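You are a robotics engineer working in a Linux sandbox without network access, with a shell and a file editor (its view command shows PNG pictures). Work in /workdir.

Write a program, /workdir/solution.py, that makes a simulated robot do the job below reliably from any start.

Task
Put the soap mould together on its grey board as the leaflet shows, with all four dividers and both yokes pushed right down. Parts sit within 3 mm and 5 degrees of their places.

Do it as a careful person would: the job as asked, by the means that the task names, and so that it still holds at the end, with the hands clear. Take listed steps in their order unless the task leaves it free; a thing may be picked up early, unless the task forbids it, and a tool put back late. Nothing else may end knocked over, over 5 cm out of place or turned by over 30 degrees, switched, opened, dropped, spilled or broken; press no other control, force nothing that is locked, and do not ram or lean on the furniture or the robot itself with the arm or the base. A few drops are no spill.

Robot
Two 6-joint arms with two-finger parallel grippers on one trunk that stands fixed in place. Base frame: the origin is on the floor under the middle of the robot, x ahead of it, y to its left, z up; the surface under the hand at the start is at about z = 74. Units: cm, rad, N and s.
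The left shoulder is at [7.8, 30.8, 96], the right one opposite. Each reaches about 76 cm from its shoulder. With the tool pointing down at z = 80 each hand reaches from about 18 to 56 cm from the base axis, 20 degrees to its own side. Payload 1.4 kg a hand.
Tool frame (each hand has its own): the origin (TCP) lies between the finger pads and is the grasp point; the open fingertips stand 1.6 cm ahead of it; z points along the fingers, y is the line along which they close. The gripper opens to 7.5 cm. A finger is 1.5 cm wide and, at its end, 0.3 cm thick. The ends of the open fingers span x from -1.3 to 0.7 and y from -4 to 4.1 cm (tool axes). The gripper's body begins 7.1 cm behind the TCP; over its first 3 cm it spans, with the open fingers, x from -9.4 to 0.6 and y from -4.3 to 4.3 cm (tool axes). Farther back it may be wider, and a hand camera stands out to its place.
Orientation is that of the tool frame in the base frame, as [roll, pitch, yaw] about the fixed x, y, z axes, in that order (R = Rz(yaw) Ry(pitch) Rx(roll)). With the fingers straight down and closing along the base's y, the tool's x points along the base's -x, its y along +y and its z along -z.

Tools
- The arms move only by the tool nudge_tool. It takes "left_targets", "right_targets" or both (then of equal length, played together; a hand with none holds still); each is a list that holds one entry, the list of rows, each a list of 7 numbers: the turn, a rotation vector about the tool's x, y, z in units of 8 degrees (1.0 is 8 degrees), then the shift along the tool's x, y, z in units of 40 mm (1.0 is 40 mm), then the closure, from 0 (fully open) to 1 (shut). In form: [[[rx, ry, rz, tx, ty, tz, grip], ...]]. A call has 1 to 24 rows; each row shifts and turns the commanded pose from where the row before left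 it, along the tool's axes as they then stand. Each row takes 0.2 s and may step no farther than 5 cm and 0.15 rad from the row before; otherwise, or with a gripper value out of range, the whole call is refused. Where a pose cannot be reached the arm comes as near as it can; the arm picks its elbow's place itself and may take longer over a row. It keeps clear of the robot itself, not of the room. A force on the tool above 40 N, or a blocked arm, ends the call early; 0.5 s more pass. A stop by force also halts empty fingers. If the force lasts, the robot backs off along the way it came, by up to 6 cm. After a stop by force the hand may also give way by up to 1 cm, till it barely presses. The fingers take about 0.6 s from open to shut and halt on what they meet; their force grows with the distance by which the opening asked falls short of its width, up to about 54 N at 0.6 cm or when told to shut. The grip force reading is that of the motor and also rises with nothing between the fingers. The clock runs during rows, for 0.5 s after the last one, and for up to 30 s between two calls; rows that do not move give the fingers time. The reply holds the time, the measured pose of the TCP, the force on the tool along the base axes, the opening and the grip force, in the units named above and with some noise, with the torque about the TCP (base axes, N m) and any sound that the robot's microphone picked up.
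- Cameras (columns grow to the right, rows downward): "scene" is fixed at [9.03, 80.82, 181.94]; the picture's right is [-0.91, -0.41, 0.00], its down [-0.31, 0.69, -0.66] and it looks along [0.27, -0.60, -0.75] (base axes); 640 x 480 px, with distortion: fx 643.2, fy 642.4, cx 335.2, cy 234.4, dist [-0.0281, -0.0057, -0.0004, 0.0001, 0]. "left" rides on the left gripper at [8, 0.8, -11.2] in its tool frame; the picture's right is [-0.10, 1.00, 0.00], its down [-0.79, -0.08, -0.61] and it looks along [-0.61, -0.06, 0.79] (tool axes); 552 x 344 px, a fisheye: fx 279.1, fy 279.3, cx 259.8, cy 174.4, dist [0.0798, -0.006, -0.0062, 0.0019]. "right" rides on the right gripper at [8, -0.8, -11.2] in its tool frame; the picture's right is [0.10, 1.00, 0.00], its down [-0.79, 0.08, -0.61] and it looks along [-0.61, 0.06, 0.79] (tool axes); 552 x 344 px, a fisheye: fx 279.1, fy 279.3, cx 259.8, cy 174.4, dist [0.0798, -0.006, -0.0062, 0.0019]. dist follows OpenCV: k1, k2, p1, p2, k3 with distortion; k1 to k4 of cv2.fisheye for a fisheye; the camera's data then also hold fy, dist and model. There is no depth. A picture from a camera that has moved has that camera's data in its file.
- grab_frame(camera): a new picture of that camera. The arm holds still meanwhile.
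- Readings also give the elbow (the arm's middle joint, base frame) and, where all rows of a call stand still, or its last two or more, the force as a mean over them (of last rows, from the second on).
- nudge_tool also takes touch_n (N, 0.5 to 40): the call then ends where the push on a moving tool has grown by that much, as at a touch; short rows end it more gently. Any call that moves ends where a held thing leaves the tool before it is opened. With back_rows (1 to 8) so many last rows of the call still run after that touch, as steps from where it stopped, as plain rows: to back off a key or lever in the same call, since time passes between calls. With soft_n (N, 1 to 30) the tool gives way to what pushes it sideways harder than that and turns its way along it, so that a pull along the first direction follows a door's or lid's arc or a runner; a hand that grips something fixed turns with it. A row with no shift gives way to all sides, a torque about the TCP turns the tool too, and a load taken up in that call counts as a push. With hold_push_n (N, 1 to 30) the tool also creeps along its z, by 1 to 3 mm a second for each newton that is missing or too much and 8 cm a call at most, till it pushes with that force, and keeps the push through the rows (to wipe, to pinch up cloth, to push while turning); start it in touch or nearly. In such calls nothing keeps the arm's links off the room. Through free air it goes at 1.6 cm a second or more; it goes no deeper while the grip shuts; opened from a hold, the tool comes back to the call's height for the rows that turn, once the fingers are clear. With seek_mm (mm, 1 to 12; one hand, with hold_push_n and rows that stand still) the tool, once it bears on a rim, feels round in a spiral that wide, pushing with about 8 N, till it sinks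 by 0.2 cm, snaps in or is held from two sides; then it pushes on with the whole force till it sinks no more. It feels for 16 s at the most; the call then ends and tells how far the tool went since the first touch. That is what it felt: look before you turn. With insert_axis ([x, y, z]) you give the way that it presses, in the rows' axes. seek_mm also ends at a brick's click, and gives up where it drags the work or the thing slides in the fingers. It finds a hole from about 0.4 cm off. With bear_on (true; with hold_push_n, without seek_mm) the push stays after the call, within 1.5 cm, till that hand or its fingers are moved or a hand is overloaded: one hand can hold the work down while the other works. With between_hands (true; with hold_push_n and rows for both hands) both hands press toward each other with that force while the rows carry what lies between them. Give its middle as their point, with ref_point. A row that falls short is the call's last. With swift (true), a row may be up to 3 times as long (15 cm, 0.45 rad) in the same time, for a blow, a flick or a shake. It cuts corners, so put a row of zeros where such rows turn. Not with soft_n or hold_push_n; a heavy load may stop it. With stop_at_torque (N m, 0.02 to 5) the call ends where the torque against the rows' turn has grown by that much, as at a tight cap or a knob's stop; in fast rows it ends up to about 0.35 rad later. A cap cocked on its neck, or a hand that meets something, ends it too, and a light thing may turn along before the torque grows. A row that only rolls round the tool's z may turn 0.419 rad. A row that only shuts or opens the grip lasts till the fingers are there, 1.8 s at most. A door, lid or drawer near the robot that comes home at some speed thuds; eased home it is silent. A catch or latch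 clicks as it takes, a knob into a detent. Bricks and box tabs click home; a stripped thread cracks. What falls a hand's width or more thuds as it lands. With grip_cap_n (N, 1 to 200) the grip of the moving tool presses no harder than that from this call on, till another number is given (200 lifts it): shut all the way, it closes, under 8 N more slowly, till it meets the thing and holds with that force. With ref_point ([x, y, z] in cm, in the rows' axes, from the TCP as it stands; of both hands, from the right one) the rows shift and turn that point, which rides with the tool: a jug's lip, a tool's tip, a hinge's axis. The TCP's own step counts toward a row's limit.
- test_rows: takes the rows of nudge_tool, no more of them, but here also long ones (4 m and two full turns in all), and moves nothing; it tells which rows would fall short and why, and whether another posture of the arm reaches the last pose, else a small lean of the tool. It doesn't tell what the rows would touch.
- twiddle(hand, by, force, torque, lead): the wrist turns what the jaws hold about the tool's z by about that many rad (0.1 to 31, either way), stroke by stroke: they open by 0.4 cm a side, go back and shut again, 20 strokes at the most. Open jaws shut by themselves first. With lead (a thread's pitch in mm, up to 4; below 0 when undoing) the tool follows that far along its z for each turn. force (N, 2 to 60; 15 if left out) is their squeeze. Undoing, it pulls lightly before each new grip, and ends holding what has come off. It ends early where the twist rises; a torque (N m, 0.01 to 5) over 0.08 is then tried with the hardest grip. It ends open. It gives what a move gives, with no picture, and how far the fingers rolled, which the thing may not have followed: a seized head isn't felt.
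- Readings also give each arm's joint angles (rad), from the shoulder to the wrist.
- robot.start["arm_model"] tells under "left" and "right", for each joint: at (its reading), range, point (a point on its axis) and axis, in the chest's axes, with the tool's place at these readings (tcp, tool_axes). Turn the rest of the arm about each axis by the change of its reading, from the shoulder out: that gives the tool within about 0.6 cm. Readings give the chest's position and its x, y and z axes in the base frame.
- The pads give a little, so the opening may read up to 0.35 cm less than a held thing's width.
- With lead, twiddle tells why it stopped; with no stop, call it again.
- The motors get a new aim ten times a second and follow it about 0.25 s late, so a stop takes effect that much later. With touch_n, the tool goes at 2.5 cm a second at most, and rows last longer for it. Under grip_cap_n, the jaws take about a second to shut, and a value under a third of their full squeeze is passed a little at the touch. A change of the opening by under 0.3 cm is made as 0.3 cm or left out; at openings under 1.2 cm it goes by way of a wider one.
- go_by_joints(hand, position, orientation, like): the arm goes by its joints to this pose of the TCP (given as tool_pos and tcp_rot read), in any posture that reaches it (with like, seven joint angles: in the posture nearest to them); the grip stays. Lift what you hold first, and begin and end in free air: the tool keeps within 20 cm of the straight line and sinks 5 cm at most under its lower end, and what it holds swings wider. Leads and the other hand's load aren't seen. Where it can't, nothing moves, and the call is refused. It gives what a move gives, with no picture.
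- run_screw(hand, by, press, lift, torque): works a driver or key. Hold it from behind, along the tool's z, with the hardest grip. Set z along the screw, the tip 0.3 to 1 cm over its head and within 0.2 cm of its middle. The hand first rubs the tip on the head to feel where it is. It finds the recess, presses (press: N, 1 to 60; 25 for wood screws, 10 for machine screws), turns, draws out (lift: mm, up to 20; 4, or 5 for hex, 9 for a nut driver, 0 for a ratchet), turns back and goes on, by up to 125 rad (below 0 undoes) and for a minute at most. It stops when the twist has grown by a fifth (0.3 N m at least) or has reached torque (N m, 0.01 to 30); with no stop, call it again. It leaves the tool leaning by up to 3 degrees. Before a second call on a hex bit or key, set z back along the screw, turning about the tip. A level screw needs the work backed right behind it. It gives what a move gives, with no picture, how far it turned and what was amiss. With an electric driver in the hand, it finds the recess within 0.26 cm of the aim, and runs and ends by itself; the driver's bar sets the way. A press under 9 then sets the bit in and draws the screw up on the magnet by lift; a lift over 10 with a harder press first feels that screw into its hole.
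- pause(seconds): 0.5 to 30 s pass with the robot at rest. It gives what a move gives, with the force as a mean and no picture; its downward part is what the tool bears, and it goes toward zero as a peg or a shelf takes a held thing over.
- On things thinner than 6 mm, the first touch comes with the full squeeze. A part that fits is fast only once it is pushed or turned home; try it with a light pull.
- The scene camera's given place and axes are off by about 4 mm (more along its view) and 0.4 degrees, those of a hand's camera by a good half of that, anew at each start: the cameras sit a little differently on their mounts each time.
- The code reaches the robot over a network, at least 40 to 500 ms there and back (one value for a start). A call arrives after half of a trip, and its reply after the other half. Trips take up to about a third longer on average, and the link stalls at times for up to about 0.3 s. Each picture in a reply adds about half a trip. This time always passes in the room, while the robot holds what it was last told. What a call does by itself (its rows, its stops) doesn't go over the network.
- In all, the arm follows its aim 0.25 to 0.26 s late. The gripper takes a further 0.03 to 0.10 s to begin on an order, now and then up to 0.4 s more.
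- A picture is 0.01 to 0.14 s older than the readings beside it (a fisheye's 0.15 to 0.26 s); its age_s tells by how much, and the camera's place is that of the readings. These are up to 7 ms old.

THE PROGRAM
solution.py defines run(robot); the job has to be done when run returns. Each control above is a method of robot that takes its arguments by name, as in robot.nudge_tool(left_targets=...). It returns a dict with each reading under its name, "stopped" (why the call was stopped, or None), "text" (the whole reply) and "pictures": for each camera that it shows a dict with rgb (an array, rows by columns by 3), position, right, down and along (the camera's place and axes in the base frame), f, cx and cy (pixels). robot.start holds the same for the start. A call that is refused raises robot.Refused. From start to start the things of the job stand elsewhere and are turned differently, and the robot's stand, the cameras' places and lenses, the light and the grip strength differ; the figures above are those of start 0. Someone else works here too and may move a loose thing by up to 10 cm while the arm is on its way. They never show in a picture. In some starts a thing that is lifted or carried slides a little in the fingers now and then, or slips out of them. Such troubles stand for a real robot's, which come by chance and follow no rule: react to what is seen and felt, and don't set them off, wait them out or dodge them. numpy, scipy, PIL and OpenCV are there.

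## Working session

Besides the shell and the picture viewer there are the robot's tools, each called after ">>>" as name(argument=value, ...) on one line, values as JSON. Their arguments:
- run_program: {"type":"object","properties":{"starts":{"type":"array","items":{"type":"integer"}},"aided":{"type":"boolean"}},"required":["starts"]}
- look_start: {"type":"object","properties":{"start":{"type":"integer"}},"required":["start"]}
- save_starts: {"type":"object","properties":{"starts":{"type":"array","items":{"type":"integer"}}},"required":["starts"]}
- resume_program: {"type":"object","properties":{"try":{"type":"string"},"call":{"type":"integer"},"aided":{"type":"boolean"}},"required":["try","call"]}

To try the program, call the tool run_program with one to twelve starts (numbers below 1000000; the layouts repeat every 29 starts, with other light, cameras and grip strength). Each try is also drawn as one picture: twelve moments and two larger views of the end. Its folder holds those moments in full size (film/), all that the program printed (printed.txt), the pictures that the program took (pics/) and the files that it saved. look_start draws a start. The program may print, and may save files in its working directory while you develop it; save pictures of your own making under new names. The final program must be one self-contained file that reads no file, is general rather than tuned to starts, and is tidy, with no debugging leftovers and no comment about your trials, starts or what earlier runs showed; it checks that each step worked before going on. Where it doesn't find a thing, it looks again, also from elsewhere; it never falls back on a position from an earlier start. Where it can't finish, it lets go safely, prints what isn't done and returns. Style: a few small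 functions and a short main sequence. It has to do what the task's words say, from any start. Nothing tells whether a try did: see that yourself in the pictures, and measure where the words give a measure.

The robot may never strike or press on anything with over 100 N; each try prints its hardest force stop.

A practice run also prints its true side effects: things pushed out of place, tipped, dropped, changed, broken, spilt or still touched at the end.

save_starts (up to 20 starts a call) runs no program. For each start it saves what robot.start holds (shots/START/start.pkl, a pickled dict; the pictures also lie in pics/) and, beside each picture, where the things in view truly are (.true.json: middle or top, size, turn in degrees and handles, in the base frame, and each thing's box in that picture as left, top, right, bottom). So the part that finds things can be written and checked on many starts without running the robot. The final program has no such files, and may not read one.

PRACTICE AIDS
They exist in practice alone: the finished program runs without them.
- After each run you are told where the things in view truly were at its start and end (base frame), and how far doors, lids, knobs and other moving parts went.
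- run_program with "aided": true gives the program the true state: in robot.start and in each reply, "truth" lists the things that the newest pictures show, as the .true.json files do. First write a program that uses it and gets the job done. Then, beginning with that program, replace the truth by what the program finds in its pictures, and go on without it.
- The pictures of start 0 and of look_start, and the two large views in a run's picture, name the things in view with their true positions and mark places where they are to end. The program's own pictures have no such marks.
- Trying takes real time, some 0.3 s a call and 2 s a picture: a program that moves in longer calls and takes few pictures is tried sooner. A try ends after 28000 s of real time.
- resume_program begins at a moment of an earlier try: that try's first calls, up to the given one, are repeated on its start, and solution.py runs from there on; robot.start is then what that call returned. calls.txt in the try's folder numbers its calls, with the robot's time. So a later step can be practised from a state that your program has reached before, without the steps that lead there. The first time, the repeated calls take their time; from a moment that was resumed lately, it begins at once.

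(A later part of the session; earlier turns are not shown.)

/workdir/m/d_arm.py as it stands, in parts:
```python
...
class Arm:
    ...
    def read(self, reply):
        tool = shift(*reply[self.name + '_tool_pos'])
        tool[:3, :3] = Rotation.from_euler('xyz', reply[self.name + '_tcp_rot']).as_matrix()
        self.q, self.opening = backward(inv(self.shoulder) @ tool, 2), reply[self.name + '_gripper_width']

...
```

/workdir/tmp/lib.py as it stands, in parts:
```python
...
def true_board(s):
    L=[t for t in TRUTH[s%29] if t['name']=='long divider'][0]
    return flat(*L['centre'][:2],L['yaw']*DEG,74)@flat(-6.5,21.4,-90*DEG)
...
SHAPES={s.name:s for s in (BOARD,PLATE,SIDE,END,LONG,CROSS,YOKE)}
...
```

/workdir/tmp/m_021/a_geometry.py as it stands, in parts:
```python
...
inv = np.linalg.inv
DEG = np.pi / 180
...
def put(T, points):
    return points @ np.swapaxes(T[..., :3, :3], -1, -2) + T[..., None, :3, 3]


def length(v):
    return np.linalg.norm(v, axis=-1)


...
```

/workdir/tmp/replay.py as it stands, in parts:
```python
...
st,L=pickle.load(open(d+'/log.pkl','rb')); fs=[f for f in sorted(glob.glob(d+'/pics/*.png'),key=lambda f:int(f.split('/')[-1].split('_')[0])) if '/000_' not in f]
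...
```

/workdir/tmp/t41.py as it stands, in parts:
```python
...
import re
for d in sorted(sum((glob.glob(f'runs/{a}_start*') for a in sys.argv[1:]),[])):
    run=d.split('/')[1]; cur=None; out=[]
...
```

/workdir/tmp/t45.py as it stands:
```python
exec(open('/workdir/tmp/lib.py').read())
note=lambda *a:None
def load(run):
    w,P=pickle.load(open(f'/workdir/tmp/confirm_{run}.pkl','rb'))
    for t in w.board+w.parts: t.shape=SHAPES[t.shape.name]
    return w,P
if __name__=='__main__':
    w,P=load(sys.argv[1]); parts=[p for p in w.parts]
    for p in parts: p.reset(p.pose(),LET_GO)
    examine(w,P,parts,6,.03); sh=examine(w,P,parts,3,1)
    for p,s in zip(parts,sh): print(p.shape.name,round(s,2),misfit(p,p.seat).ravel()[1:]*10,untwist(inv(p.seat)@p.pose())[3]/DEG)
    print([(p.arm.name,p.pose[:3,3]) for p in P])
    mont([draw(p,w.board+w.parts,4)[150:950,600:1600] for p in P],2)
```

View /workdir/runs/023_start100/film.png

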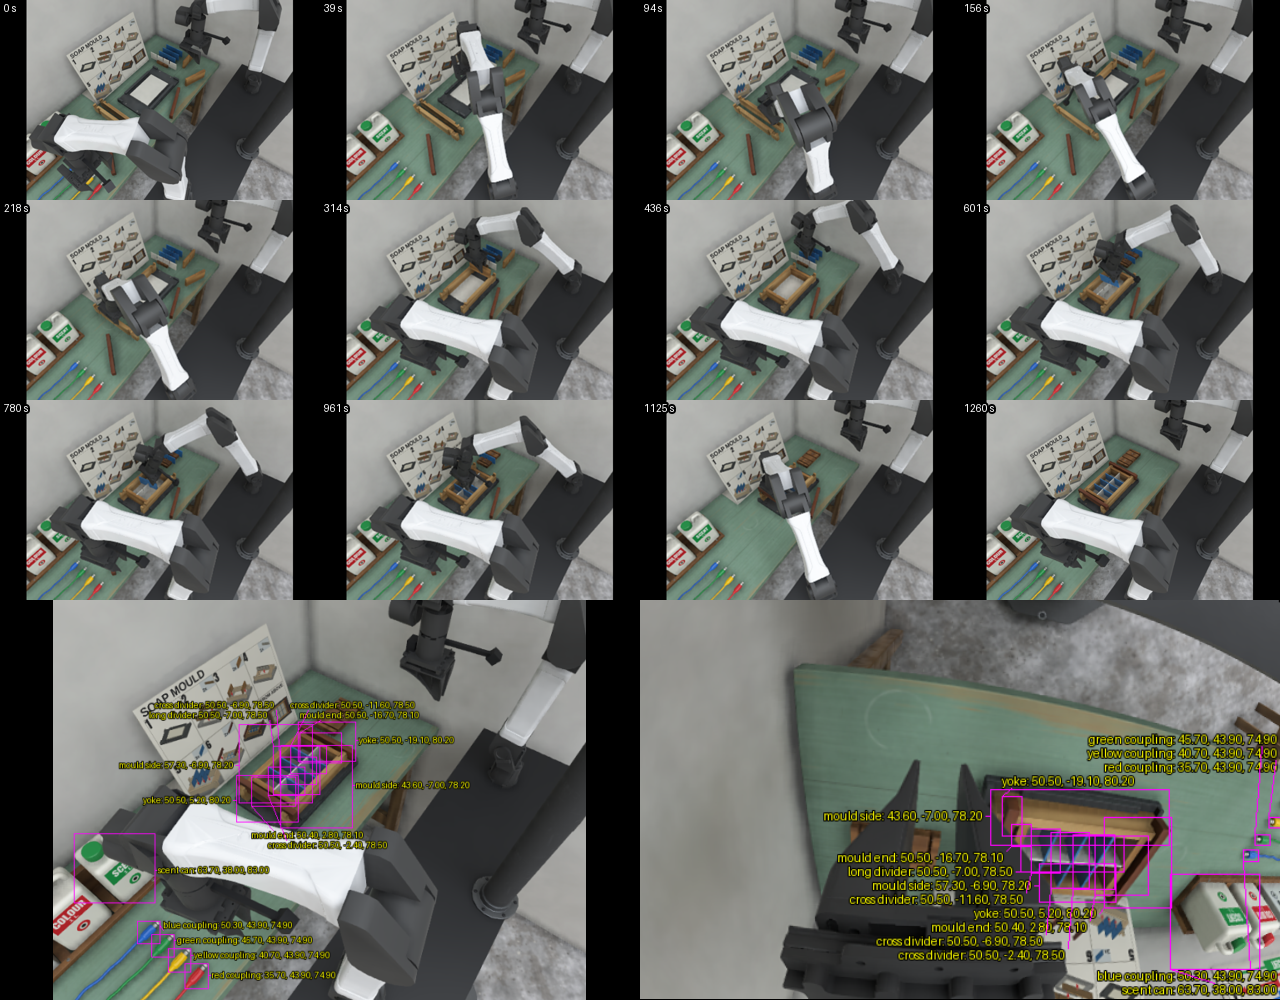

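```bash
cd /workdir; cat tmp/t34.py; awk -F'[][]' '$2>=313 && $2<=440' runs/023_start100/notes.txt | grep -v miss | cut -c1-130; python3 tmp/t34.py 023_start100 313 548 cross | cut -c1-200 | head -70
```

```text
exec(open('/workdir/tmp/lib.py').read())
run=sys.argv[1]; a,b=map(int,sys.argv[2:4]); name=sys.argv[4]
st,S,L=shots_of(run); s0=int(run.split('start')[1]); B=inv(true_board(s0))
for i,(n,k,r) in enumerate(L):
    if a<=i+1<=b and n=='grab_frame':
        print(i+1,[(put(B,np.array([u['centre']]))[0],u['foot_top_z'],u['yaw']) for u in r.get('truth',[]) if name in u['name']])
calls=[i+1 for i,c in enumerate(L) if c[0]=='grab_frame']
if len(sys.argv)>5: mont([cv2.resize(cv2.imread(S[calls.index(int(c))][3])[:310,120:430],None,fx=1.5,fy=1.5,interpolation=cv2.INTER_CUBIC) for c in sys.argv[5].split(',')],3)
[313]   LEFT side 154.0 0.92 [ 0.83  0.72 -0.39  1.56 -0.2  -0.12]
[313]   LEFT side 167.0 0.8 [ 1.05 -0.94 -0.07 -0.03 -0.02 -0.  ]
[313]   LEFT end 18.0 1.0 [ 0.26 -0.39  0.41  0.18 -0.03  0.69]
[313]   LEFT end 83.0 0.88 [-0.22 -1.55  0.61 -1.13  0.03  0.53]
[313]   LEFT long divider 133.0 0.95 [-0.05  0.84  0.66  0.44  0.12 -0.12]
[313] MOVE cross divider R2.4/15 c1
[316]   seen 79.0 1.0 [ 0.01 -0.02 -0.01 -0.32 -0.06  0.18]
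[317]   down [-0.1   0.06 -0.18  0.07 -0.38 -0.08]
[321]   load 30.0 0.7 open 0.32 [ 0.06  0.04 -0.   -0.02  0.13  0.23] 0.39
[324]   load 30.0 0.73 open 0.32 [ 0.05  0.04 -0.   -0.06  0.24  0.27] 0.39
[324]   SLID [ 0.09 -0.    0.26  0.05  4.8   0.1 ] 1 34.0 0.74
[327]   load 34.0 0.85 open 0.3 [0.12 0.03 0.31 0.08 4.94 0.44] 0.01
[333]   load 34.0 0.79 open 0.3 [0.1  0.03 0.35 0.04 4.88 0.41] 0.01
[333]     SEEN [ 0.63  1.23  0.9  52.48 52.93]
[338]   load 32.0 0.81 open 0.3 [0.08 0.03 0.39 0.01 5.01 0.4 ] 0.0
[338]     SEEN [-0.59 -0.16 -0.5  49.7  49.2 ]
[339]   sink 4.05 [ 0.13 -0.09  0.1  41.83 41.67]
[340]   sink 3.4 [ 0.43  1.22  1.13 40.06 40.16]
[342]   load 29.0 0.86 open 0.3 [ 0.06  0.02  0.41 -0.02  5.51  0.4 ] 0.01
[342]   DIP 4.7 [ 0.84  0.29  0.04 40.63 39.72] 0 0
[349]   load 35.0 0.86 open 0.3 [ 0.05  0.02  0.43 -0.06  5.97  0.42] 0.01
[349]     SEEN [-1.37  0.4   0.32 51.55 50.65]
[353]   load 35.0 0.89 open 0.3 [ 0.04  0.02  0.43 -0.08  6.36  0.45] 0.0
[353]     SEEN [-0.11  0.89  0.63 51.57 50.7 ]
[357]   load 32.0 0.81 open 0.3 [ 0.03  0.02  0.43 -0.11  6.54  0.45] 0.0
[357]     SEEN [-0.76  0.09 -0.15 52.39 51.99]
[358]   sink 4.05 [-0.71  0.61  1.15 41.99 41.67]
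[359]   sink 3.4 [ 1.45  0.25 -0.18 40.47 41.24]
[361]   load 24.0 0.88 open 0.3 [ 0.03  0.01  0.43 -0.12  6.72  0.46] 0.01
[361]   DIP 4.7 [ 1.77 -0.24 -0.91 40.96 41.56] 0 0
[367]   load 27.0 0.96 open 0.3 [ 0.02  0.01  0.44 -0.15  6.81  0.46] 0.0
[367]     SEEN [-0.08 -0.54 -0.51 50.15 50.13]
[370]   load 32.0 0.84 open 0.3 [ 0.02  0.01  0.44 -0.18  6.78  0.46] 0.0
[370]     SEEN [-0.6   0.26 -0.13 52.84 53.58]
[371]   sink 4.05 [-2.07 -1.54 -1.45 41.71 41.35]
[372]   sink 3.4 [ 0.43 -0.62 -1.04 40.78 41.61]
[374]   load 24.0 0.83 open 0.3 [ 0.02  0.01  0.42 -0.19  6.93  0.46] 0.0
[374]   DIP 4.7 [ 0.36 -0.26 -0.64 41.41 42.03] 0 0
[380]   load 33.0 0.85 open 0.3 [ 0.03  0.01  0.41 -0.2   7.06  0.47] 0.0
[380]     SEEN [-0.53  0.56  1.04 50.93 50.57]
[386]   load 33.0 0.88 open 0.3 [ 0.03  0.01  0.42 -0.22  7.11  0.46] 0.0
[386]     SEEN [-1.66  0.44  1.13 50.21 49.26]
[392]   load 33.0 0.82 open 0.3 [ 0.03  0.01  0.42 -0.21  7.14  0.48] 0.0
[392]     SEEN [-0.44 -0.3  -0.32 52.24 52.19]
[393]   sink 4.05 [ 1.81  1.07  0.88 43.46 43.56]
[394]   sink 3.4 [ 2.57  0.06  0.41 38.19 39.32]
[396]   load 24.0 0.83 open 0.3 [ 0.03  0.01  0.41 -0.22  7.19  0.48] 0.01
[396]   DIP 4.7 [ 2.   -0.72 -0.38 35.47 36.39] 0 0.05
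[402]   load 22.0 0.86 open 0.3 [ 0.04  0.01  0.4  -0.22  7.18  0.48] 0.0
[402]     SEEN [ 0.24 -0.42 -0.33 27.01 27.12]
[403]   sink 1.6 [ 2.45  2.04  2.15 25.13 26.71]
[405]   load 23.0 0.74 open 0.3 [ 0.04  0.01  0.4  -0.21  7.1   0.48] 0.01
[405]   DIP 2.25 [ 2.52  1.3   1.27 25.66 27.3 ] 0 0
[412]   load 23.0 0.83 open 0.3 [ 0.04  0.01  0.39 -0.2   7.14  0.49] 0.0
[412]     SEEN [ 1.9   0.58  0.43 26.61 27.17]
[416]   load 23.0 0.87 open 0.3 [ 0.05  0.    0.38 -0.2   7.18  0.49] 0.0
[416]     SEEN [ 0.4   0.26  0.03 27.91 28.19]
[417]   sink 1.6 [ 2.38  0.7   1.02 25.6  26.71]
[419]   load 23.0 0.7 open 0.3 [ 0.05  0.    0.38 -0.2   7.04  0.49] 0.01
[419]   DIP 2.25 [ 1.87  0.76  1.   25.94 27.46] 0 0
[426]   load 23.0 0.7 open 0.3 [ 0.05  0.01  0.37 -0.2   7.08  0.49] 0.0
[426]     SEEN [-0.08 -0.58  0.14 28.58 28.4 ]
[430]   load 22.0 0.91 open 0.3 [ 0.06  0.    0.37 -0.19  7.16  0.5 ] 0.0
[430]     SEEN [-0.09 -0.59 -0.59 27.51 27.18]
[436]   load 23.0 0.87 open 0.3 [ 0.06  0.    0.36 -0.18  7.21  0.5 ] 0.0
[436]     SEEN [ 0.4  -0.07 -0.41 27.14 27.14]
[437]   sink 1.6 [ 1.12  1.05  1.4  25.48 26.07]
[439]   load 24.0 0.75 open 0.3 [ 0.07  0.    0.35 -0.17  7.04  0.51] 0.01
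[439]   DIP 2.25 [ 1.54  0.46  0.66 26.2  27.27] 0 0
313 [(array([25.2,  6.5,  2.9]), [74.6, 79.1], -90.0), (array([29. ,  6.5,  2.9]), [74.6, 79.1], -90.0), (array([32.8,  6.5,  2.9]), [74.6, 79.1], -90.0)]
316 [(array([25.2,  6.5,  2.9]), [74.6, 79.1], -90.0), (array([29. ,  6.5,  2.9]), [74.6, 79.1], -90.0), (array([32.8,  6.5,  2.9]), [74.6, 79.1], -90.0)]
321 [(array([25.2,  6.5,  2.9]), [74.6, 79.1], -90.0), (array([29. ,  6. ,  6.9]), [77.0, 84.8], -91.0), (array([32.8,  6.5,  2.9]), [74.6, 79.1], -90.0)]
324 [(array([25.2,  6.5,  2.9]), [74.6, 79.1], -90.0), (array([29. ,  5.9,  8.1]), [78.2, 86.0], -90.0), (array([32.8,  6.5,  2.9]), [74.6, 79.1], -90.0)]
327 [(array([25.2,  6.5,  2.9]), [74.6, 79.1], -90.0), (array([ 0.4, -0.4,  9.9]), [80.4, 87.3], -90.0), (array([32.8,  6.5,  2.9]), [74.6, 79.1], -90.0)]
333 [(array([25.2,  6.5,  2.9]), [74.6, 79.1], -90.0), (array([-0. , -0.2,  9.2]), [79.8, 86.6], -90.0), (array([32.8,  6.5,  2.9]), [74.6, 79.1], -90.0)]
338 [(array([25.2,  6.5,  2.9]), [74.6, 79.1], -90.0), (array([ 0.1, -0.3,  8.9]), [79.5, 86.3], -90.0), (array([32.8,  6.5,  2.9]), [74.6, 79.1], -90.0)]
342 [(array([25.2,  6.5,  2.9]), [74.6, 79.1], -90.0), (array([ 0.1, -0.2,  8. ]), [78.6, 85.4], -90.0), (array([32.8,  6.5,  2.9]), [74.6, 79.1], -90.0)]
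349 [(array([25.2,  6.5,  2.9]), [74.6, 79.1], -90.0), (array([-0. , -0.5,  9.1]), [79.8, 86.5], -90.0), (array([32.8,  6.5,  2.9]), [74.6, 79.1], -90.0)]
353 [(array([25.2,  6.5,  2.9]), [74.6, 79.1], -90.0), (array([ 0.1, -0.3,  9.2]), [79.9, 86.5], -90.0), (array([32.8,  6.5,  2.9]), [74.6, 79.1], -90.0)]
357 [(array([25.2,  6.5,  2.9]), [74.6, 79.1], -90.0), (array([ 0.1, -0.4,  9.3]), [80.0, 86.5], -90.0), (array([32.8,  6.5,  2.9]), [74.6, 79.1], -90.0)]
361 [(array([25.2,  6.5,  2.9]), [74.6, 79.1], -90.0), (array([ 0.2, -0.1,  8.2]), [79.0, 85.4], -90.0), (array([32.8,  6.5,  2.9]), [74.6, 79.1], -90.0)]
367 [(array([25.2,  6.5,  2.9]), [74.6, 79.1], -90.0), (array([ 0.2, -0.3,  9.1]), [79.8, 86.3], -90.0), (array([32.8,  6.5,  2.9]), [74.6, 79.1], -90.0)]
370 [(array([25.2,  6.5,  2.9]), [74.6, 79.1], -90.0), (array([ 0.2, -0.3,  9.4]), [80.2, 86.6], -90.0), (array([32.8,  6.5,  2.9]), [74.6, 79.1], -90.0)]
374 [(array([25.2,  6.5,  2.9]), [74.6, 79.1], -90.0), (array([ 0.3, -0.3,  8.2]), [79.1, 85.4], -90.0), (array([32.8,  6.5,  2.9]), [74.6, 79.1], -90.0)]
380 [(array([25.2,  6.5,  2.9]), [74.6, 79.1], -90.0), (array([ 0.1, -0.3,  9.1]), [79.9, 86.4], -89.0), (array([32.8,  6.5,  2.9]), [74.6, 79.1], -90.0)]
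386 [(array([25.2,  6.5,  2.9]), [74.6, 79.1], -90.0), (array([ 0.1, -0.4,  9. ]), [79.8, 86.3], -89.0), (array([32.8,  6.5,  2.9]), [74.6, 79.1], -90.0)]
392 [(array([25.2,  6.5,  2.9]), [74.6, 79.1], -90.0), (array([ 0.3, -0.2,  9.2]), [80.0, 86.4], -90.0), (array([32.8,  6.5,  2.9]), [74.6, 79.1], -90.0)]
396 [(array([25.2,  6.5,  2.9]), [74.6, 79.1], -90.0), (array([ 0.3, -0.1,  7.6]), [78.5, 84.8], -90.0), (array([32.8,  6.5,  2.9]), [74.6, 79.1], -90.0)]
402 [(array([25.2,  6.5,  2.9]), [74.6, 79.1], -90.0), (array([ 0.2, -0.2,  6.8]), [77.6, 84.0], -90.0), (array([32.8,  6.5,  2.9]), [74.6, 79.1], -90.0)]
405 [(array([25.2,  6.5,  2.9]), [74.6, 79.1], -90.0), (array([0.1, 0.1, 6.7]), [77.6, 83.8], -90.0), (array([32.8,  6.5,  2.9]), [74.6, 79.1], -90.0)]
412 [(array([25.2,  6.5,  2.9]), [74.6, 79.1], -90.0), (array([0.1, 0. , 6.7]), [77.5, 83.9], -90.0), (array([32.8,  6.5,  2.9]), [74.6, 79.1], -90.0)]
416 [(array([25.2,  6.5,  2.9]), [74.6, 79.1], -90.0), (array([ 0.2, -0.2,  6.8]), [77.7, 84.0], -90.0), (array([32.8,  6.5,  2.9]), [74.6, 79.1], -90.0)]
419 [(array([25.2,  6.5,  2.9]), [74.6, 79.1], -90.0), (array([0.1, 0. , 6.7]), [77.6, 83.8], -90.0), (array([32.8,  6.5,  2.9]), [74.6, 79.1], -90.0)]
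426 [(array([25.2,  6.5,  2.9]), [74.6, 79.1], -90.0), (array([ 0.1, -0.2,  6.9]), [77.7, 84.1], -89.0), (array([32.8,  6.5,  2.9]), [74.6, 79.1], -90.0)]
430 [(array([25.2,  6.5,  2.9]), [74.6, 79.1], -90.0), (array([ 0.2, -0.2,  6.8]), [77.6, 84.0], -90.0), (array([32.8,  6.5,  2.9]), [74.6, 79.1], -90.0)]
436 [(array([25.2,  6.5,  2.9]), [74.6, 79.1], -90.0), (array([ 0.2, -0.1,  6.7]), [77.5, 83.9], -90.0), (array([32.8,  6.5,  2.9]), [74.6, 79.1], -90.0)]
439 [(array([25.2,  6.5,  2.9]), [74.6, 79.1], -90.0), (array([0.1, 0.1, 6.7]), [77.5, 83.8], -90.0), (array([32.8,  6.5,  2.9]), [74.6, 79.1], -90.0)]
446 [(array([25.2,  6.5,  2.9]), [74.6, 79.1], -90.0), (array([-0. ,  0. ,  6.7]), [77.5, 83.9], -90.0), (array([32.8,  6.5,  2.9]), [74.6, 79.1], -90.0)]
449 [(array([25.2,  6.5,  2.9]), [74.6, 79.1], -90.0), (array([ 0.1, -0.1,  6.7]), [77.5, 83.9], -90.0), (array([32.8,  6.5,  2.9]), [74.6, 79.1], -90.0)]
452 [(array([25.2,  6.5,  2.9]), [74.6, 79.1], -90.0), (array([-0. ,  0.1,  6.7]), [77.5, 83.8], -90.0), (array([32.8,  6.5,  2.9]), [74.6, 79.1], -90.0)]
459 [(array([25.2,  6.5,  2.9]), [74.6, 79.1], -90.0), (array([0.1, 0. , 6.7]), [77.5, 83.9], -90.0), (array([32.8,  6.5,  2.9]), [74.6, 79.1], -90.0)]
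462 [(array([25.2,  6.5,  2.9]), [74.6, 79.1], -90.0), (array([-0. ,  0.1,  6.7]), [77.5, 83.8], -90.0), (array([32.8,  6.5,  2.9]), [74.6, 79.1], -90.0)]
466 [(array([25.2,  6.5,  2.9]), [74.6, 79.1], -90.0), (array([-0. ,  0. ,  6.7]), [77.5, 83.9], -89.0), (array([32.8,  6.5,  2.9]), [74.6, 79.1], -90.0)]
469 [(array([25.2,  6.5,  2.9]), [74.6, 79.1], -90.0), (array([-0. ,  0.1,  6.7]), [77.5, 83.9], -90.0), (array([32.8,  6.5,  2.9]), [74.6, 79.1], -90.0)]
472 [(array([25.2,  6.5,  2.9]), [74.6, 79.1], -90.0), (array([-0. ,  0.2,  6.7]), [77.5, 83.8], -90.0), (array([32.8,  6.5,  2.9]), [74.6, 79.1], -90.0)]
476 [(array([25.2,  6.5,  2.9]), [74.6, 79.1], -90.0), (array([ 0.1, -0.1,  6.7]), [77.5, 83.9], -90.0), (array([32.8,  6.5,  2.9]), [74.6, 79.1], -90.0)]
479 [(array([25.2,  6.5,  2.9]), [74.6, 79.1], -90.0), (array([-0. ,  0.1,  6.7]), [77.5, 83.8], -90.0), (array([32.8,  6.5,  2.9]), [74.6, 79.1], -90.0)]
483 [(array([25.2,  6.5,  2.9]), [74.6, 79.1], -90.0), (array([-0. ,  0. ,  6.7]), [77.5, 83.9], -90.0), (array([32.8,  6.5,  2.9]), [74.6, 79.1], -90.0)]
489 [(array([25.2,  6.5,  2.9]), [74.6, 79.1], -90.0), (array([-0.1, -0.1,  6.7]), [77.5, 84.0], -89.0), (array([32.8,  6.5,  2.9]), [74.6, 79.1], -90.0)]
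492 [(array([25.2,  6.5,  2.9]), [74.6, 79.1], -90.0), (array([-0.1,  0. ,  6.7]), [77.5, 83.9], -90.0), (array([32.8,  6.5,  2.9]), [74.6, 79.1], -90.0)]
499 [(array([25.2,  6.5,  2.9]), [74.6, 79.1], -90.0), (array([-0.1,  0.1,  6.7]), [77.5, 83.9], -90.0), (array([32.8,  6.5,  2.9]), [74.6, 79.1], -90.0)]
505 [(array([25.2,  6.5,  2.9]), [74.6, 79.1], -90.0), (array([-0. , -0.1,  6.7]), [77.5, 84.0], -90.0), (array([32.8,  6.5,  2.9]), [74.6, 79.1], -90.0)]
510 [(array([25.2,  6.5,  2.9]), [74.6, 79.1], -90.0), (array([-0. ,  0. ,  6.7]), [77.5, 83.9], -90.0), (array([32.8,  6.5,  2.9]), [74.6, 79.1], -90.0)]
513 [(array([25.2,  6.5,  2.9]), [74.6, 79.1], -90.0), (array([-0. ,  0.1,  6.7]), [77.5, 83.8], -89.0), (array([32.8,  6.5,  2.9]), [74.6, 79.1], -90.0)]
520 [(array([25.2,  6.5,  2.9]), [74.6, 79.1], -90.0), (array([-0. ,  0. ,  6.7]), [77.5, 83.9], -90.0), (array([32.8,  6.5,  2.9]), [74.6, 79.1], -90.0)]
523 [(array([25.2,  6.5,  2.9]), [74.6, 79.1], -90.0), (array([-0. ,  0.2,  6.7]), [77.5, 83.8], -90.0), (array([32.8,  6.5,  2.9]), [74.6, 79.1], -90.0)]
529 [(array([25.2,  6.5,  2.9]), [74.6, 79.1], -90.0), (array([-0.1,  0.2,  6.6]), [77.4, 83.8], -89.0), (array([32.8,  6.5,  2.9]), [74.6, 79.1], -90.0)]
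535 [(array([25.2,  6.5,  2.9]), [74.6, 79.1], -90.0), (array([0.2, 0. , 6.7]), [77.4, 84.0], -89.0), (array([32.8,  6.5,  2.9]), [74.6, 79.1], -90.0)]
538 [(array([25.2,  6.5,  2.9]), [74.6, 79.1], -90.0), (array([0.2, 0.1, 6.7]), [77.4, 83.9], -90.0), (array([32.8,  6.5,  2.9]), [74.6, 79.1], -90.0)]
542 [(array([25.2,  6.5,  2.9]), [74.6, 79.1], -90.0), (array([0.1, 0.1, 5.4]), [76.2, 82.6], -90.0), (array([32.8,  6.5,  2.9]), [74.6, 79.1], -90.0)]
548 [(array([25.2,  6.5,  2.9]), [74.6, 79.1], -90.0), (array([-0. , -0.1,  4.5]), [76.2, 80.7], -90.0), (array([32.8,  6.5,  2.9]), [74.6, 79.1], -90.0)]
```

```bash
cd /workdir; cat tmp/t19.py; cat tmp/t44.py; cat tmp/lib.py; python3 tmp/t19.py 023_start100 321,324,338,419
```

```text
exec(open('/workdir/tmp/lib.py').read())
run=sys.argv[1]; calls=list(map(int,sys.argv[2].split(','))); ims={}; full=len(sys.argv)>3
for s,pic in states_of(run):
    if s['call'] in calls: ims[s['call']]=s,pic
out=[]
for c,(s,pic) in ims.items():
    o=draw(pic(),None,2,s['scene']); o=cv2.resize(o,None,fx=.7,fy=.7,interpolation=cv2.INTER_AREA) if full else o[:600,250:800].copy(); cv2.putText(o,str(c),(5,25),0,.8,(255,255,255),2); out.append(o)
mont(out,2 if full else 3)
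exec(open('/workdir/tmp/lib.py').read())
out=[]
for a in sys.argv[1:]:
    run,c=a.split(':'); c=int(c)
    s,pic=[(s,p) for s,p in states_of(run) if s['call']==c][0]
    print(a,s['ok'],[(t[0][:4],int(t[2]),round(float(t[3]),2)) for t in s['things'] if t[2]>0])
    o=cv2.resize(draw(pic(),None,2,s['scene']),None,fx=.75,fy=.75,interpolation=cv2.INTER_AREA); cv2.putText(o,a,(5,25),0,.8,(255,255,255),2); out.append(o)
mont(out,2)
import glob,pickle,sys,time,json
for f in sorted(glob.glob('/workdir/m/[a-y]_*.py')): exec(compile(open(f).read(),f,'exec'))
np.set_printoptions(precision=2,suppress=True,linewidth=190)
TRUTH=pickle.load(open('/workdir/tmp/truth.pkl','rb'))
def true_board(s):
    L=[t for t in TRUTH[s%29] if t['name']=='long divider'][0]
    return flat(*L['centre'][:2],L['yaw']*DEG,74)@flat(-6.5,21.4,-90*DEG)
def draw(pic,things,sc=2,poses=None):
    o=cv2.resize(np.clip(255*(pic.rgb[...,::-1]/255.)**.7,0,255).astype(np.uint8),None,fx=sc,fy=sc,interpolation=cv2.INTER_CUBIC)
    scene=[(t.shape,inv(pic.pose)@t.pose()) for t in things] if poses is None else poses
    e=Edges(pic,scene,range(len(scene))); off,w=e.find(pic,2)
    for u,c,ww,f in zip((e.uv+.5)*sc-.5,e.crisp,w,off): cv2.circle(o,tuple(u.round().astype(int)),0,(0,255,0) if ww>0 and abs(f)<.8 else (0,0,255) if c else (255,0,255),-1)
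    return o
def mont(ims,cols,f='/workdir/tmp/a.png'):
    ims=list(ims)
    while len(ims)%cols: ims.append(ims[0]*0)
    cv2.imwrite(f,np.vstack([np.hstack(ims[i:i+cols]) for i in range(0,len(ims),cols)]))
def shots_of(run):
    d=glob.glob(f'/workdir/runs/{run}')[0]; st,L=pickle.load(open(d+'/log.pkl','rb')); fs=[f for f in sorted(glob.glob(d+'/pics/*.png'),key=lambda f:int(f.split('/')[-1].split('_')[0])) if '/000_' not in f]
    out=[]; last=st
    for n,k,r in L:
        if n=='grab_frame':
            f=fs[len(out)]; r['pictures'][k['camera']]['rgb']=cv2.imread(f)[...,::-1].copy(); out.append((k['camera'],last,r,f))
        elif 'right_tool_pos' in r: last=r
    return st,out,L
def replay_survey(run,n=99):
    st,S,L=shots_of(run)
    class R: start=st
    w=World(R); P=[]; seen=set()
    for h,last,r,f in S[:n]:
        a=[a for a in w.arms if a.name==h][0]; a.read(last); p=Picture(r['pictures'][h],a); p.shot=r['pictures'][h]
        if h not in seen:
            ok=w.find_board(p,not seen); seen.add(h)
        else: ok=w.learn(p,20,.01)
        p.ok=ok; p.stat=[(int(t.shown),round(float(t.match),2)) for t in w.board]; P.append(p)
    return w,P
KIND={'mould side':(SIDE,180),'mould end':(END,90),'yoke':(YOKE,90),'long divider':(LONG,0),'cross divider':(CROSS,90)}
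def true_parts(s,truth=None):
    B=inv(true_board(s)); return [(KIND[t['name']][0],B@flat(*t['centre'][:2],(t['yaw']+KIND[t['name']][1])*DEG,t['foot_top_z'][0])) for t in truth or TRUTH[s%29] if t['name'] in KIND]
def reading(st,r,h):
    T=shift(*r[h+'_tool_pos']); T[:3,:3]=Rotation.from_euler('xyz',r[h+'_tcp_rot']).as_matrix()
    return inv(shift(*np.add(SHOULDERS[h],st['chest position'])))@T
def track(run):
    """per call: name, hand, aims (rows), q, reply"""
    st,L=pickle.load(open(glob.glob(f'/workdir/runs/{run}')[0]+'/log.pkl','rb')); A={h:reading(st,st,h) for h in SHOULDERS}; out=[]; last=None
    for i,(n,k,r) in enumerate(L):
        if n=='nudge_tool':
            h=[h for h in SHOULDERS if h+'_targets' in k][0]; aims=[A[h]]
            for row in k[h+'_targets'][0]: aims.append(aims[-1]@twist(np.r_[np.array(row[3:6])*4,np.array(row[:3])*8*DEG]))
            A[h]=aims[-1]; last=h,backward(np.array(aims))
        elif n=='go_by_joints':
            h=k['hand']; A[h]=reading(st,{h+'_tool_pos':k['position'],h+'_tcp_rot':k['orientation']},h); last=h,backward(np.array([A[h]]*2))
        elif n!='pause' or last is None: continue
        out.append((i+1,n,last[0],last[1],backward(reading(st,r,last[0])),r))
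    return out
def jac(q):
    T=forward(q); D=forward(q+1e-6*np.eye(6)); return np.c_[(D[:,:3,3]-T[:3,3])/100,Rotation.from_matrix(D[:,:3,:3]@T[:3,:3].T).as_rotvec()].T/1e-6
SHAPES={s.name:s for s in (BOARD,PLATE,SIDE,END,LONG,CROSS,YOKE)}
def states_of(run):
    """(state, picture) for each learn after the survey"""
    st,S,L=shots_of(run); d=glob.glob(f'/workdir/runs/{run}')[0]
    class R: start=st
    w=World(R); calls=[i+1 for i,c in enumerate(L) if c[0]=='grab_frame']
    for s in pickle.load(open(d+'/states.pkl','rb')):
        if s['call'] not in calls: continue
        h,last,r,f=S[calls.index(s['call'])]; a=[a for a in w.arms if a.name==h][0]; a.read(last)
        def pic(r=r,a=a,h=h,s=s,last=last):
            a.read(last); p=Picture(r['pictures'][h],a); p.pose=s['eye']; return p
        s['truth']=r.get('truth'); s['scene']=[(SHAPES[t[0]],inv(s['eye'])@t[1]) for t in s['things']]
        yield s,pic
```

View /workdir/tmp/a.png

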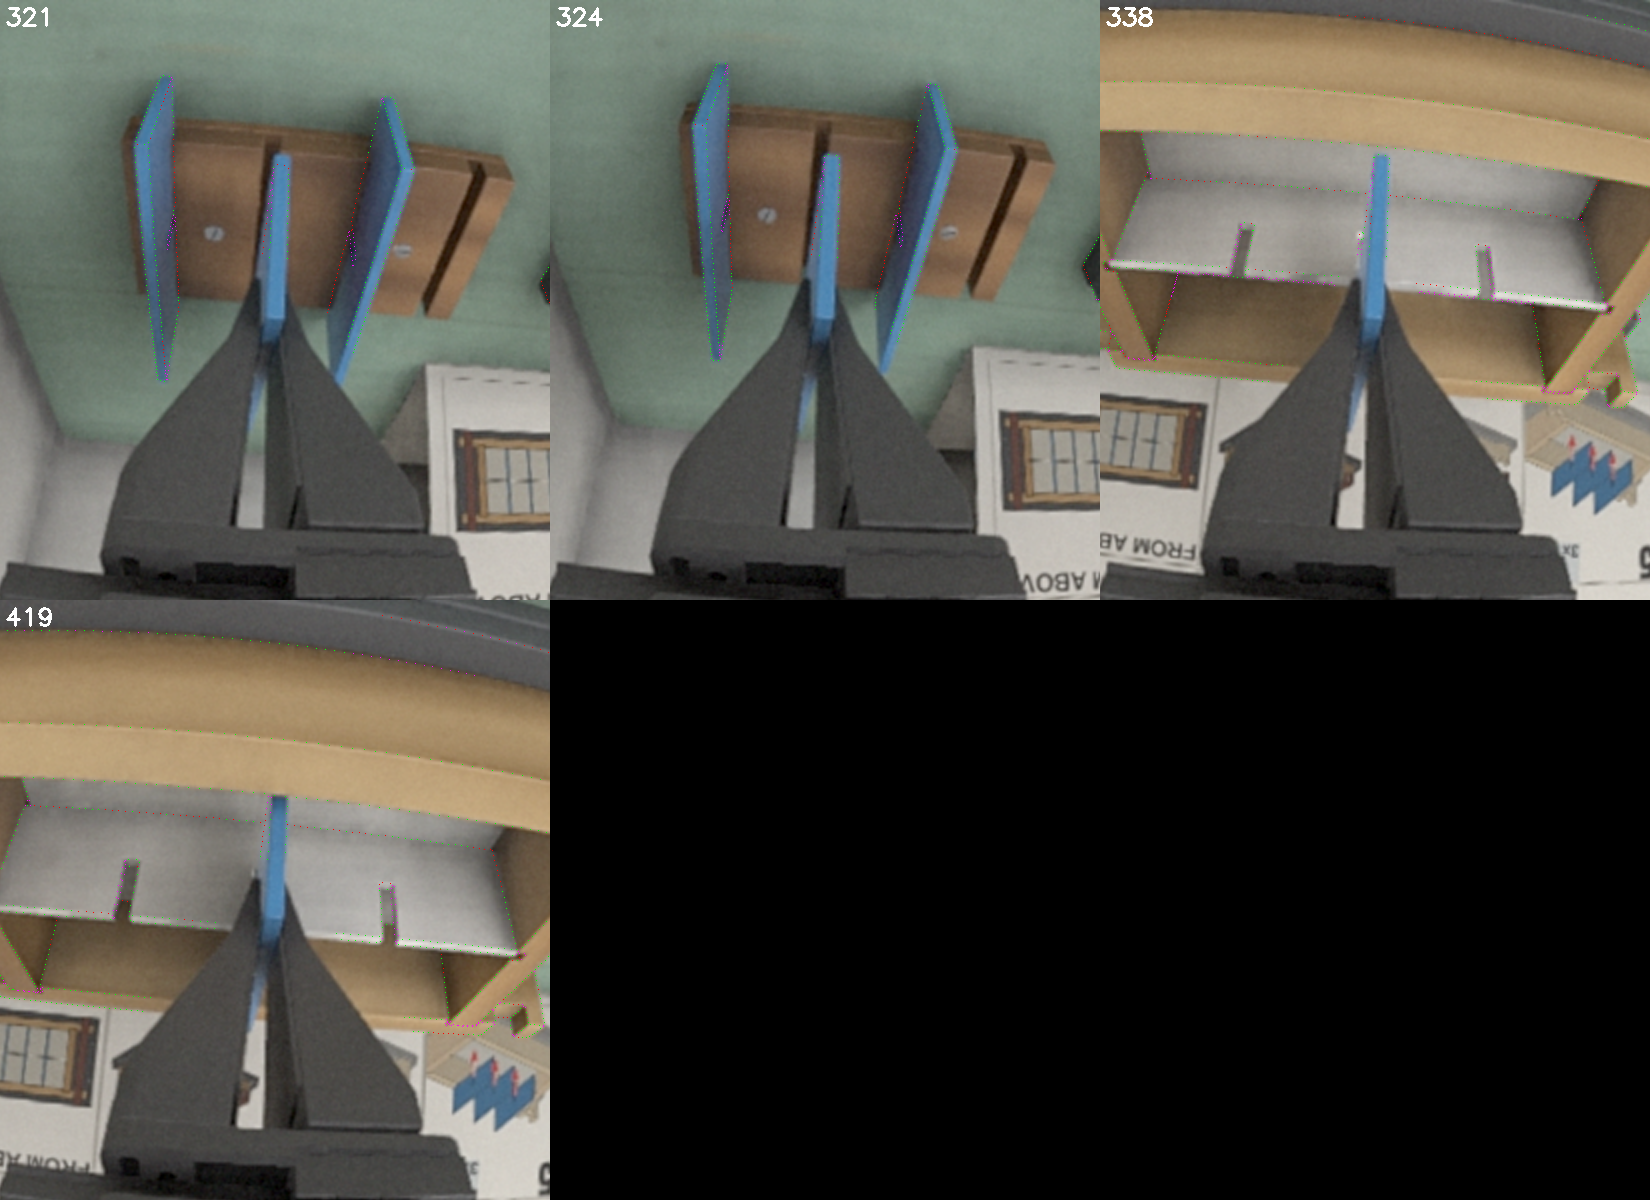

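```bash
cd /workdir; cat tmp/replay.py; cat > tmp/t47.py <<'E'
# in-hand estimate against truth, per pick
exec(open('/workdir/tmp/lib.py').read())
NM={'side':'mould side','end':'mould end'}
for d in sorted(sum((glob.glob(f'runs/{a}_start*') for a in sys.argv[1:]),[])):
    run=d.split('/')[1]; s0=int(run.split('start')[1]); B=inv(true_board(s0))
    try: st,L=pickle.load(open(d+'/log.pkl','rb')); S=pickle.load(open(d+'/states.pkl','rb'))
    except: continue
    last={s['call']:s for s in S}; picks=[]; cur=None
    for c,s in last.items():
        held=[t for t in s['things'] if t[4]]
        if not held: cur=None; continue
        t=held[0]; sh=SHAPES[t[0]]; tr=L[c-1][2].get('truth') or []
        mid=put(t[1],np.array([[0,0,sh.height/2]]))[0]
        u=[u for u in tr if u['name']==NM.get(t[0],t[0])]
        if not u: continue
        u=min(u,key=lambda u:length(put(B,np.array([u['centre']]))[0]-mid))
        z=put(t[1],np.array(list(product(*sh.bounds))))[:,2]
        if cur is None: cur=[]; picks.append((t[0],cur))
        cur.append((c,(np.diff(u['foot_top_z'])[0]-np.ptp(z))/(2*sh.half_length)/DEG,mid[2]-put(B,np.array([u['centre']]))[0][2]))
    for n,cur in picks:
        a=np.array(cur)[min(2,len(cur)-1):]; e=np.median(a[:,1:],0)
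        if abs(e[0])>2 or abs(e[1])>.35: print(run,n,cur[0][0],len(cur),e)
E
python3 tmp/t47.py 020 021 022 023
```

```text
"""replay.py RUN fn : re-runs the run's own program on its log; pickles world(+pictures) when fn is entered"""
import sys,glob,pickle,cv2,os,copy
import numpy as np
RUN=sys.argv[1]; d=f"/workdir/runs/{RUN}"
src=open(d+'/solution.py').read().split('\n_notes = []')[0]
exec(src); note=lambda *a:None; describe=lambda m:''
st,L=pickle.load(open(d+'/log.pkl','rb')); fs=[f for f in sorted(glob.glob(d+'/pics/*.png'),key=lambda f:int(f.split('/')[-1].split('_')[0])) if '/000_' not in f]
class R:
    start=st; i=0; k=0; Refused=KeyError
    def __getattr__(s,name):
        if name.startswith('__'): raise AttributeError(name)
        def call(**kw):
            n,k,r=L[R.i]; R.i+=1; assert n==name,(R.i,n,name)
            if n=='grab_frame':
                r['pictures'][k['camera']]['rgb']=cv2.imread(fs[R.k])[...,::-1].copy(); R.k+=1
            return r
        return call
_look=look_round
def look_round(world,spots):
    if spots is not INSPECTION: return _look(world,spots)
    P=_look(world,spots)
    for a in world.arms: a.robot=None
    names={id(s):n for n,s in globals().items() if isinstance(s,Shape)}
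    pickle.dump((world,P),open(f'/workdir/tmp/confirm_{RUN}.pkl','wb')); print(RUN,'saved at',R.i); sys.exit()
globals()['run'](R()) if callable(globals()['run']) else 0
020_start35 cross divider 368 7 [2.72 0.19]
020_start42 side 51 12 [-0.72  1.55]
021_start61 side 48 47 [2.04 0.47]
021_start61 end 543 58 [18.64  1.99]
021_start69 cross divider 353 6 [3.76 0.18]
021_start82 cross divider 399 7 [5.28 0.44]
021_start85 cross divider 553 10 [2.37 0.15]
021_start85 cross divider 609 8 [2.48 0.15]
022_start30 cross divider 300 8 [3.67 0.23]
022_start62 cross divider 415 10 [2.79 0.19]
022_start89 side 48 13 [15.73 -2.14]
022_start89 long divider 329 7 [ 0.81 -0.4 ]
022_start89 cross divider 414 18 [3.05 0.03]
023_start100 cross divider 321 49 [9.06 0.45]
023_start100 cross divider 556 19 [5.07 0.35]
023_start100 cross divider 660 10 [2.71 0.24]
023_start101 long divider 207 10 [ 2.28 -0.01]
023_start101 cross divider 264 13 [5.72 0.32]
```

```bash
cd /workdir; cat tmp/t46.py | head -20; cat > tmp/replay2.py <<'E'
"""replay2.py RUN : snapshots of the world just after each pick (before the first watch_load)"""
import sys,glob,pickle,cv2,os,copy
import numpy as np
RUN=sys.argv[1]; d=f"/workdir/runs/{RUN}"
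src=open(d+'/solution.py').read().split('\n_notes = []')[0]
exec(src); note=lambda *a:None; describe=lambda m:''
st,L=pickle.load(open(d+'/log.pkl','rb')); fs=[f for f in sorted(glob.glob(d+'/pics/*.png'),key=lambda f:int(f.split('/')[-1].split('_')[0])) if '/000_' not in f]
class R:
    start=st; i=0; k=0; Refused=KeyError
    def __getattr__(s,name):
        if name.startswith('__'): raise AttributeError(name)
        def call(**kw):
            n,k,r=L[R.i]; R.i+=1; assert n==name,(R.i,n,name)
            if n=='grab_frame':
                r['pictures'][k['camera']]['rgb']=cv2.imread(fs[R.k])[...,::-1].copy(); R.k+=1
            return r
        return call
_watch=watch_load; _letgo=let_go; out=[]; cur=[None]
def watch_load(world,arm,touching=False):
    if cur[0] is None:
        rs=[a.robot for a in world.arms]; f=world.field; world.field=None
        for a in world.arms: a.robot=None
        fl=[p.failures for p in world.parts]
        for p in world.parts: p.failures=[]
        cur[0]=dict(world=pickle.dumps(world),arm=arm.name,shape=arm.load.shape.name,calls=[]); out.append(cur[0])
        for p,x in zip(world.parts,fl): p.failures=x
        for a,r in zip(world.arms,rs): a.robot=r
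        world.field=f
    c=cur[0]; i=R.i
    try: _watch(world,arm,touching)
    finally: c['calls']+=[(j+1,touching) for j in range(i,R.i) if L[j][0]=='grab_frame']
def let_go(*a,**k):
    cur[0]=None; return _letgo(*a,**k)
try: run(R())
except Exception as e: print('ERR',RUN,repr(e))
pickle.dump(out,open(f'/workdir/tmp/picks_{RUN}.pkl','wb')); print(RUN,len(out),R.i,len(L))
E
export OMP_NUM_THREADS=1; time (echo 023_start100 023_start101 023_start106 023_start109 023_start102 022_start30 022_start62 022_start89 022_start69 021_start82 021_start85 021_start69 021_start61 023_start91 | tr ' ' '\n' | xargs -P2 -n1 python3 tmp/replay2.py 2>&1 | grep -v -E 'mould is|Trying')
```

```text
__name__='x'; exec(open('/workdir/tmp/t45.py').read())
for f in sorted(glob.glob('tmp/confirm_022*.pkl'))[int(sys.argv[1])::2]:
    run=f[12:-4]; w,P=load(run); parts=[p for s in SEATS for p in w.parts if p.shape is s]; x,PP=w.belief.x.copy(),w.belief.P.copy()
    o=[]
    for aside,reach in (0,3),(-.12,3),(0,12):
        w.belief.x,w.belief.P=x.copy(),PP.copy()
        for p in parts: p.reset(p.seat@shift(0,aside,0),LET_GO)
        examine(w,P,parts,reach,.03); sh=examine(w,P,parts,3,1)
        o.append(' '.join('%.2f/%.1f'%(s,abs(misfit(p,p.seat)).max()*10) for p,s in list(zip(parts,sh))[4:8]))
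    print(run,' | '.join(o))
023_start101 10 544 544
023_start100 10 845 845
023_start106 10 616 616
023_start109 10 536 536
023_start102 10 448 448
022_start30 10 481 481
022_start62 10 560 560
022_start89 10 654 654
022_start69 11 509 509
021_start82 10 577 577
021_start85 10 766 766
021_start69 10 601 601
ERR 021_start61 IndexError('list index out of range')
021_start61 5 821 821
023_start91 10 456 456
real	8m57.375s
user	17m26.053s
sys	0m4.208s
```

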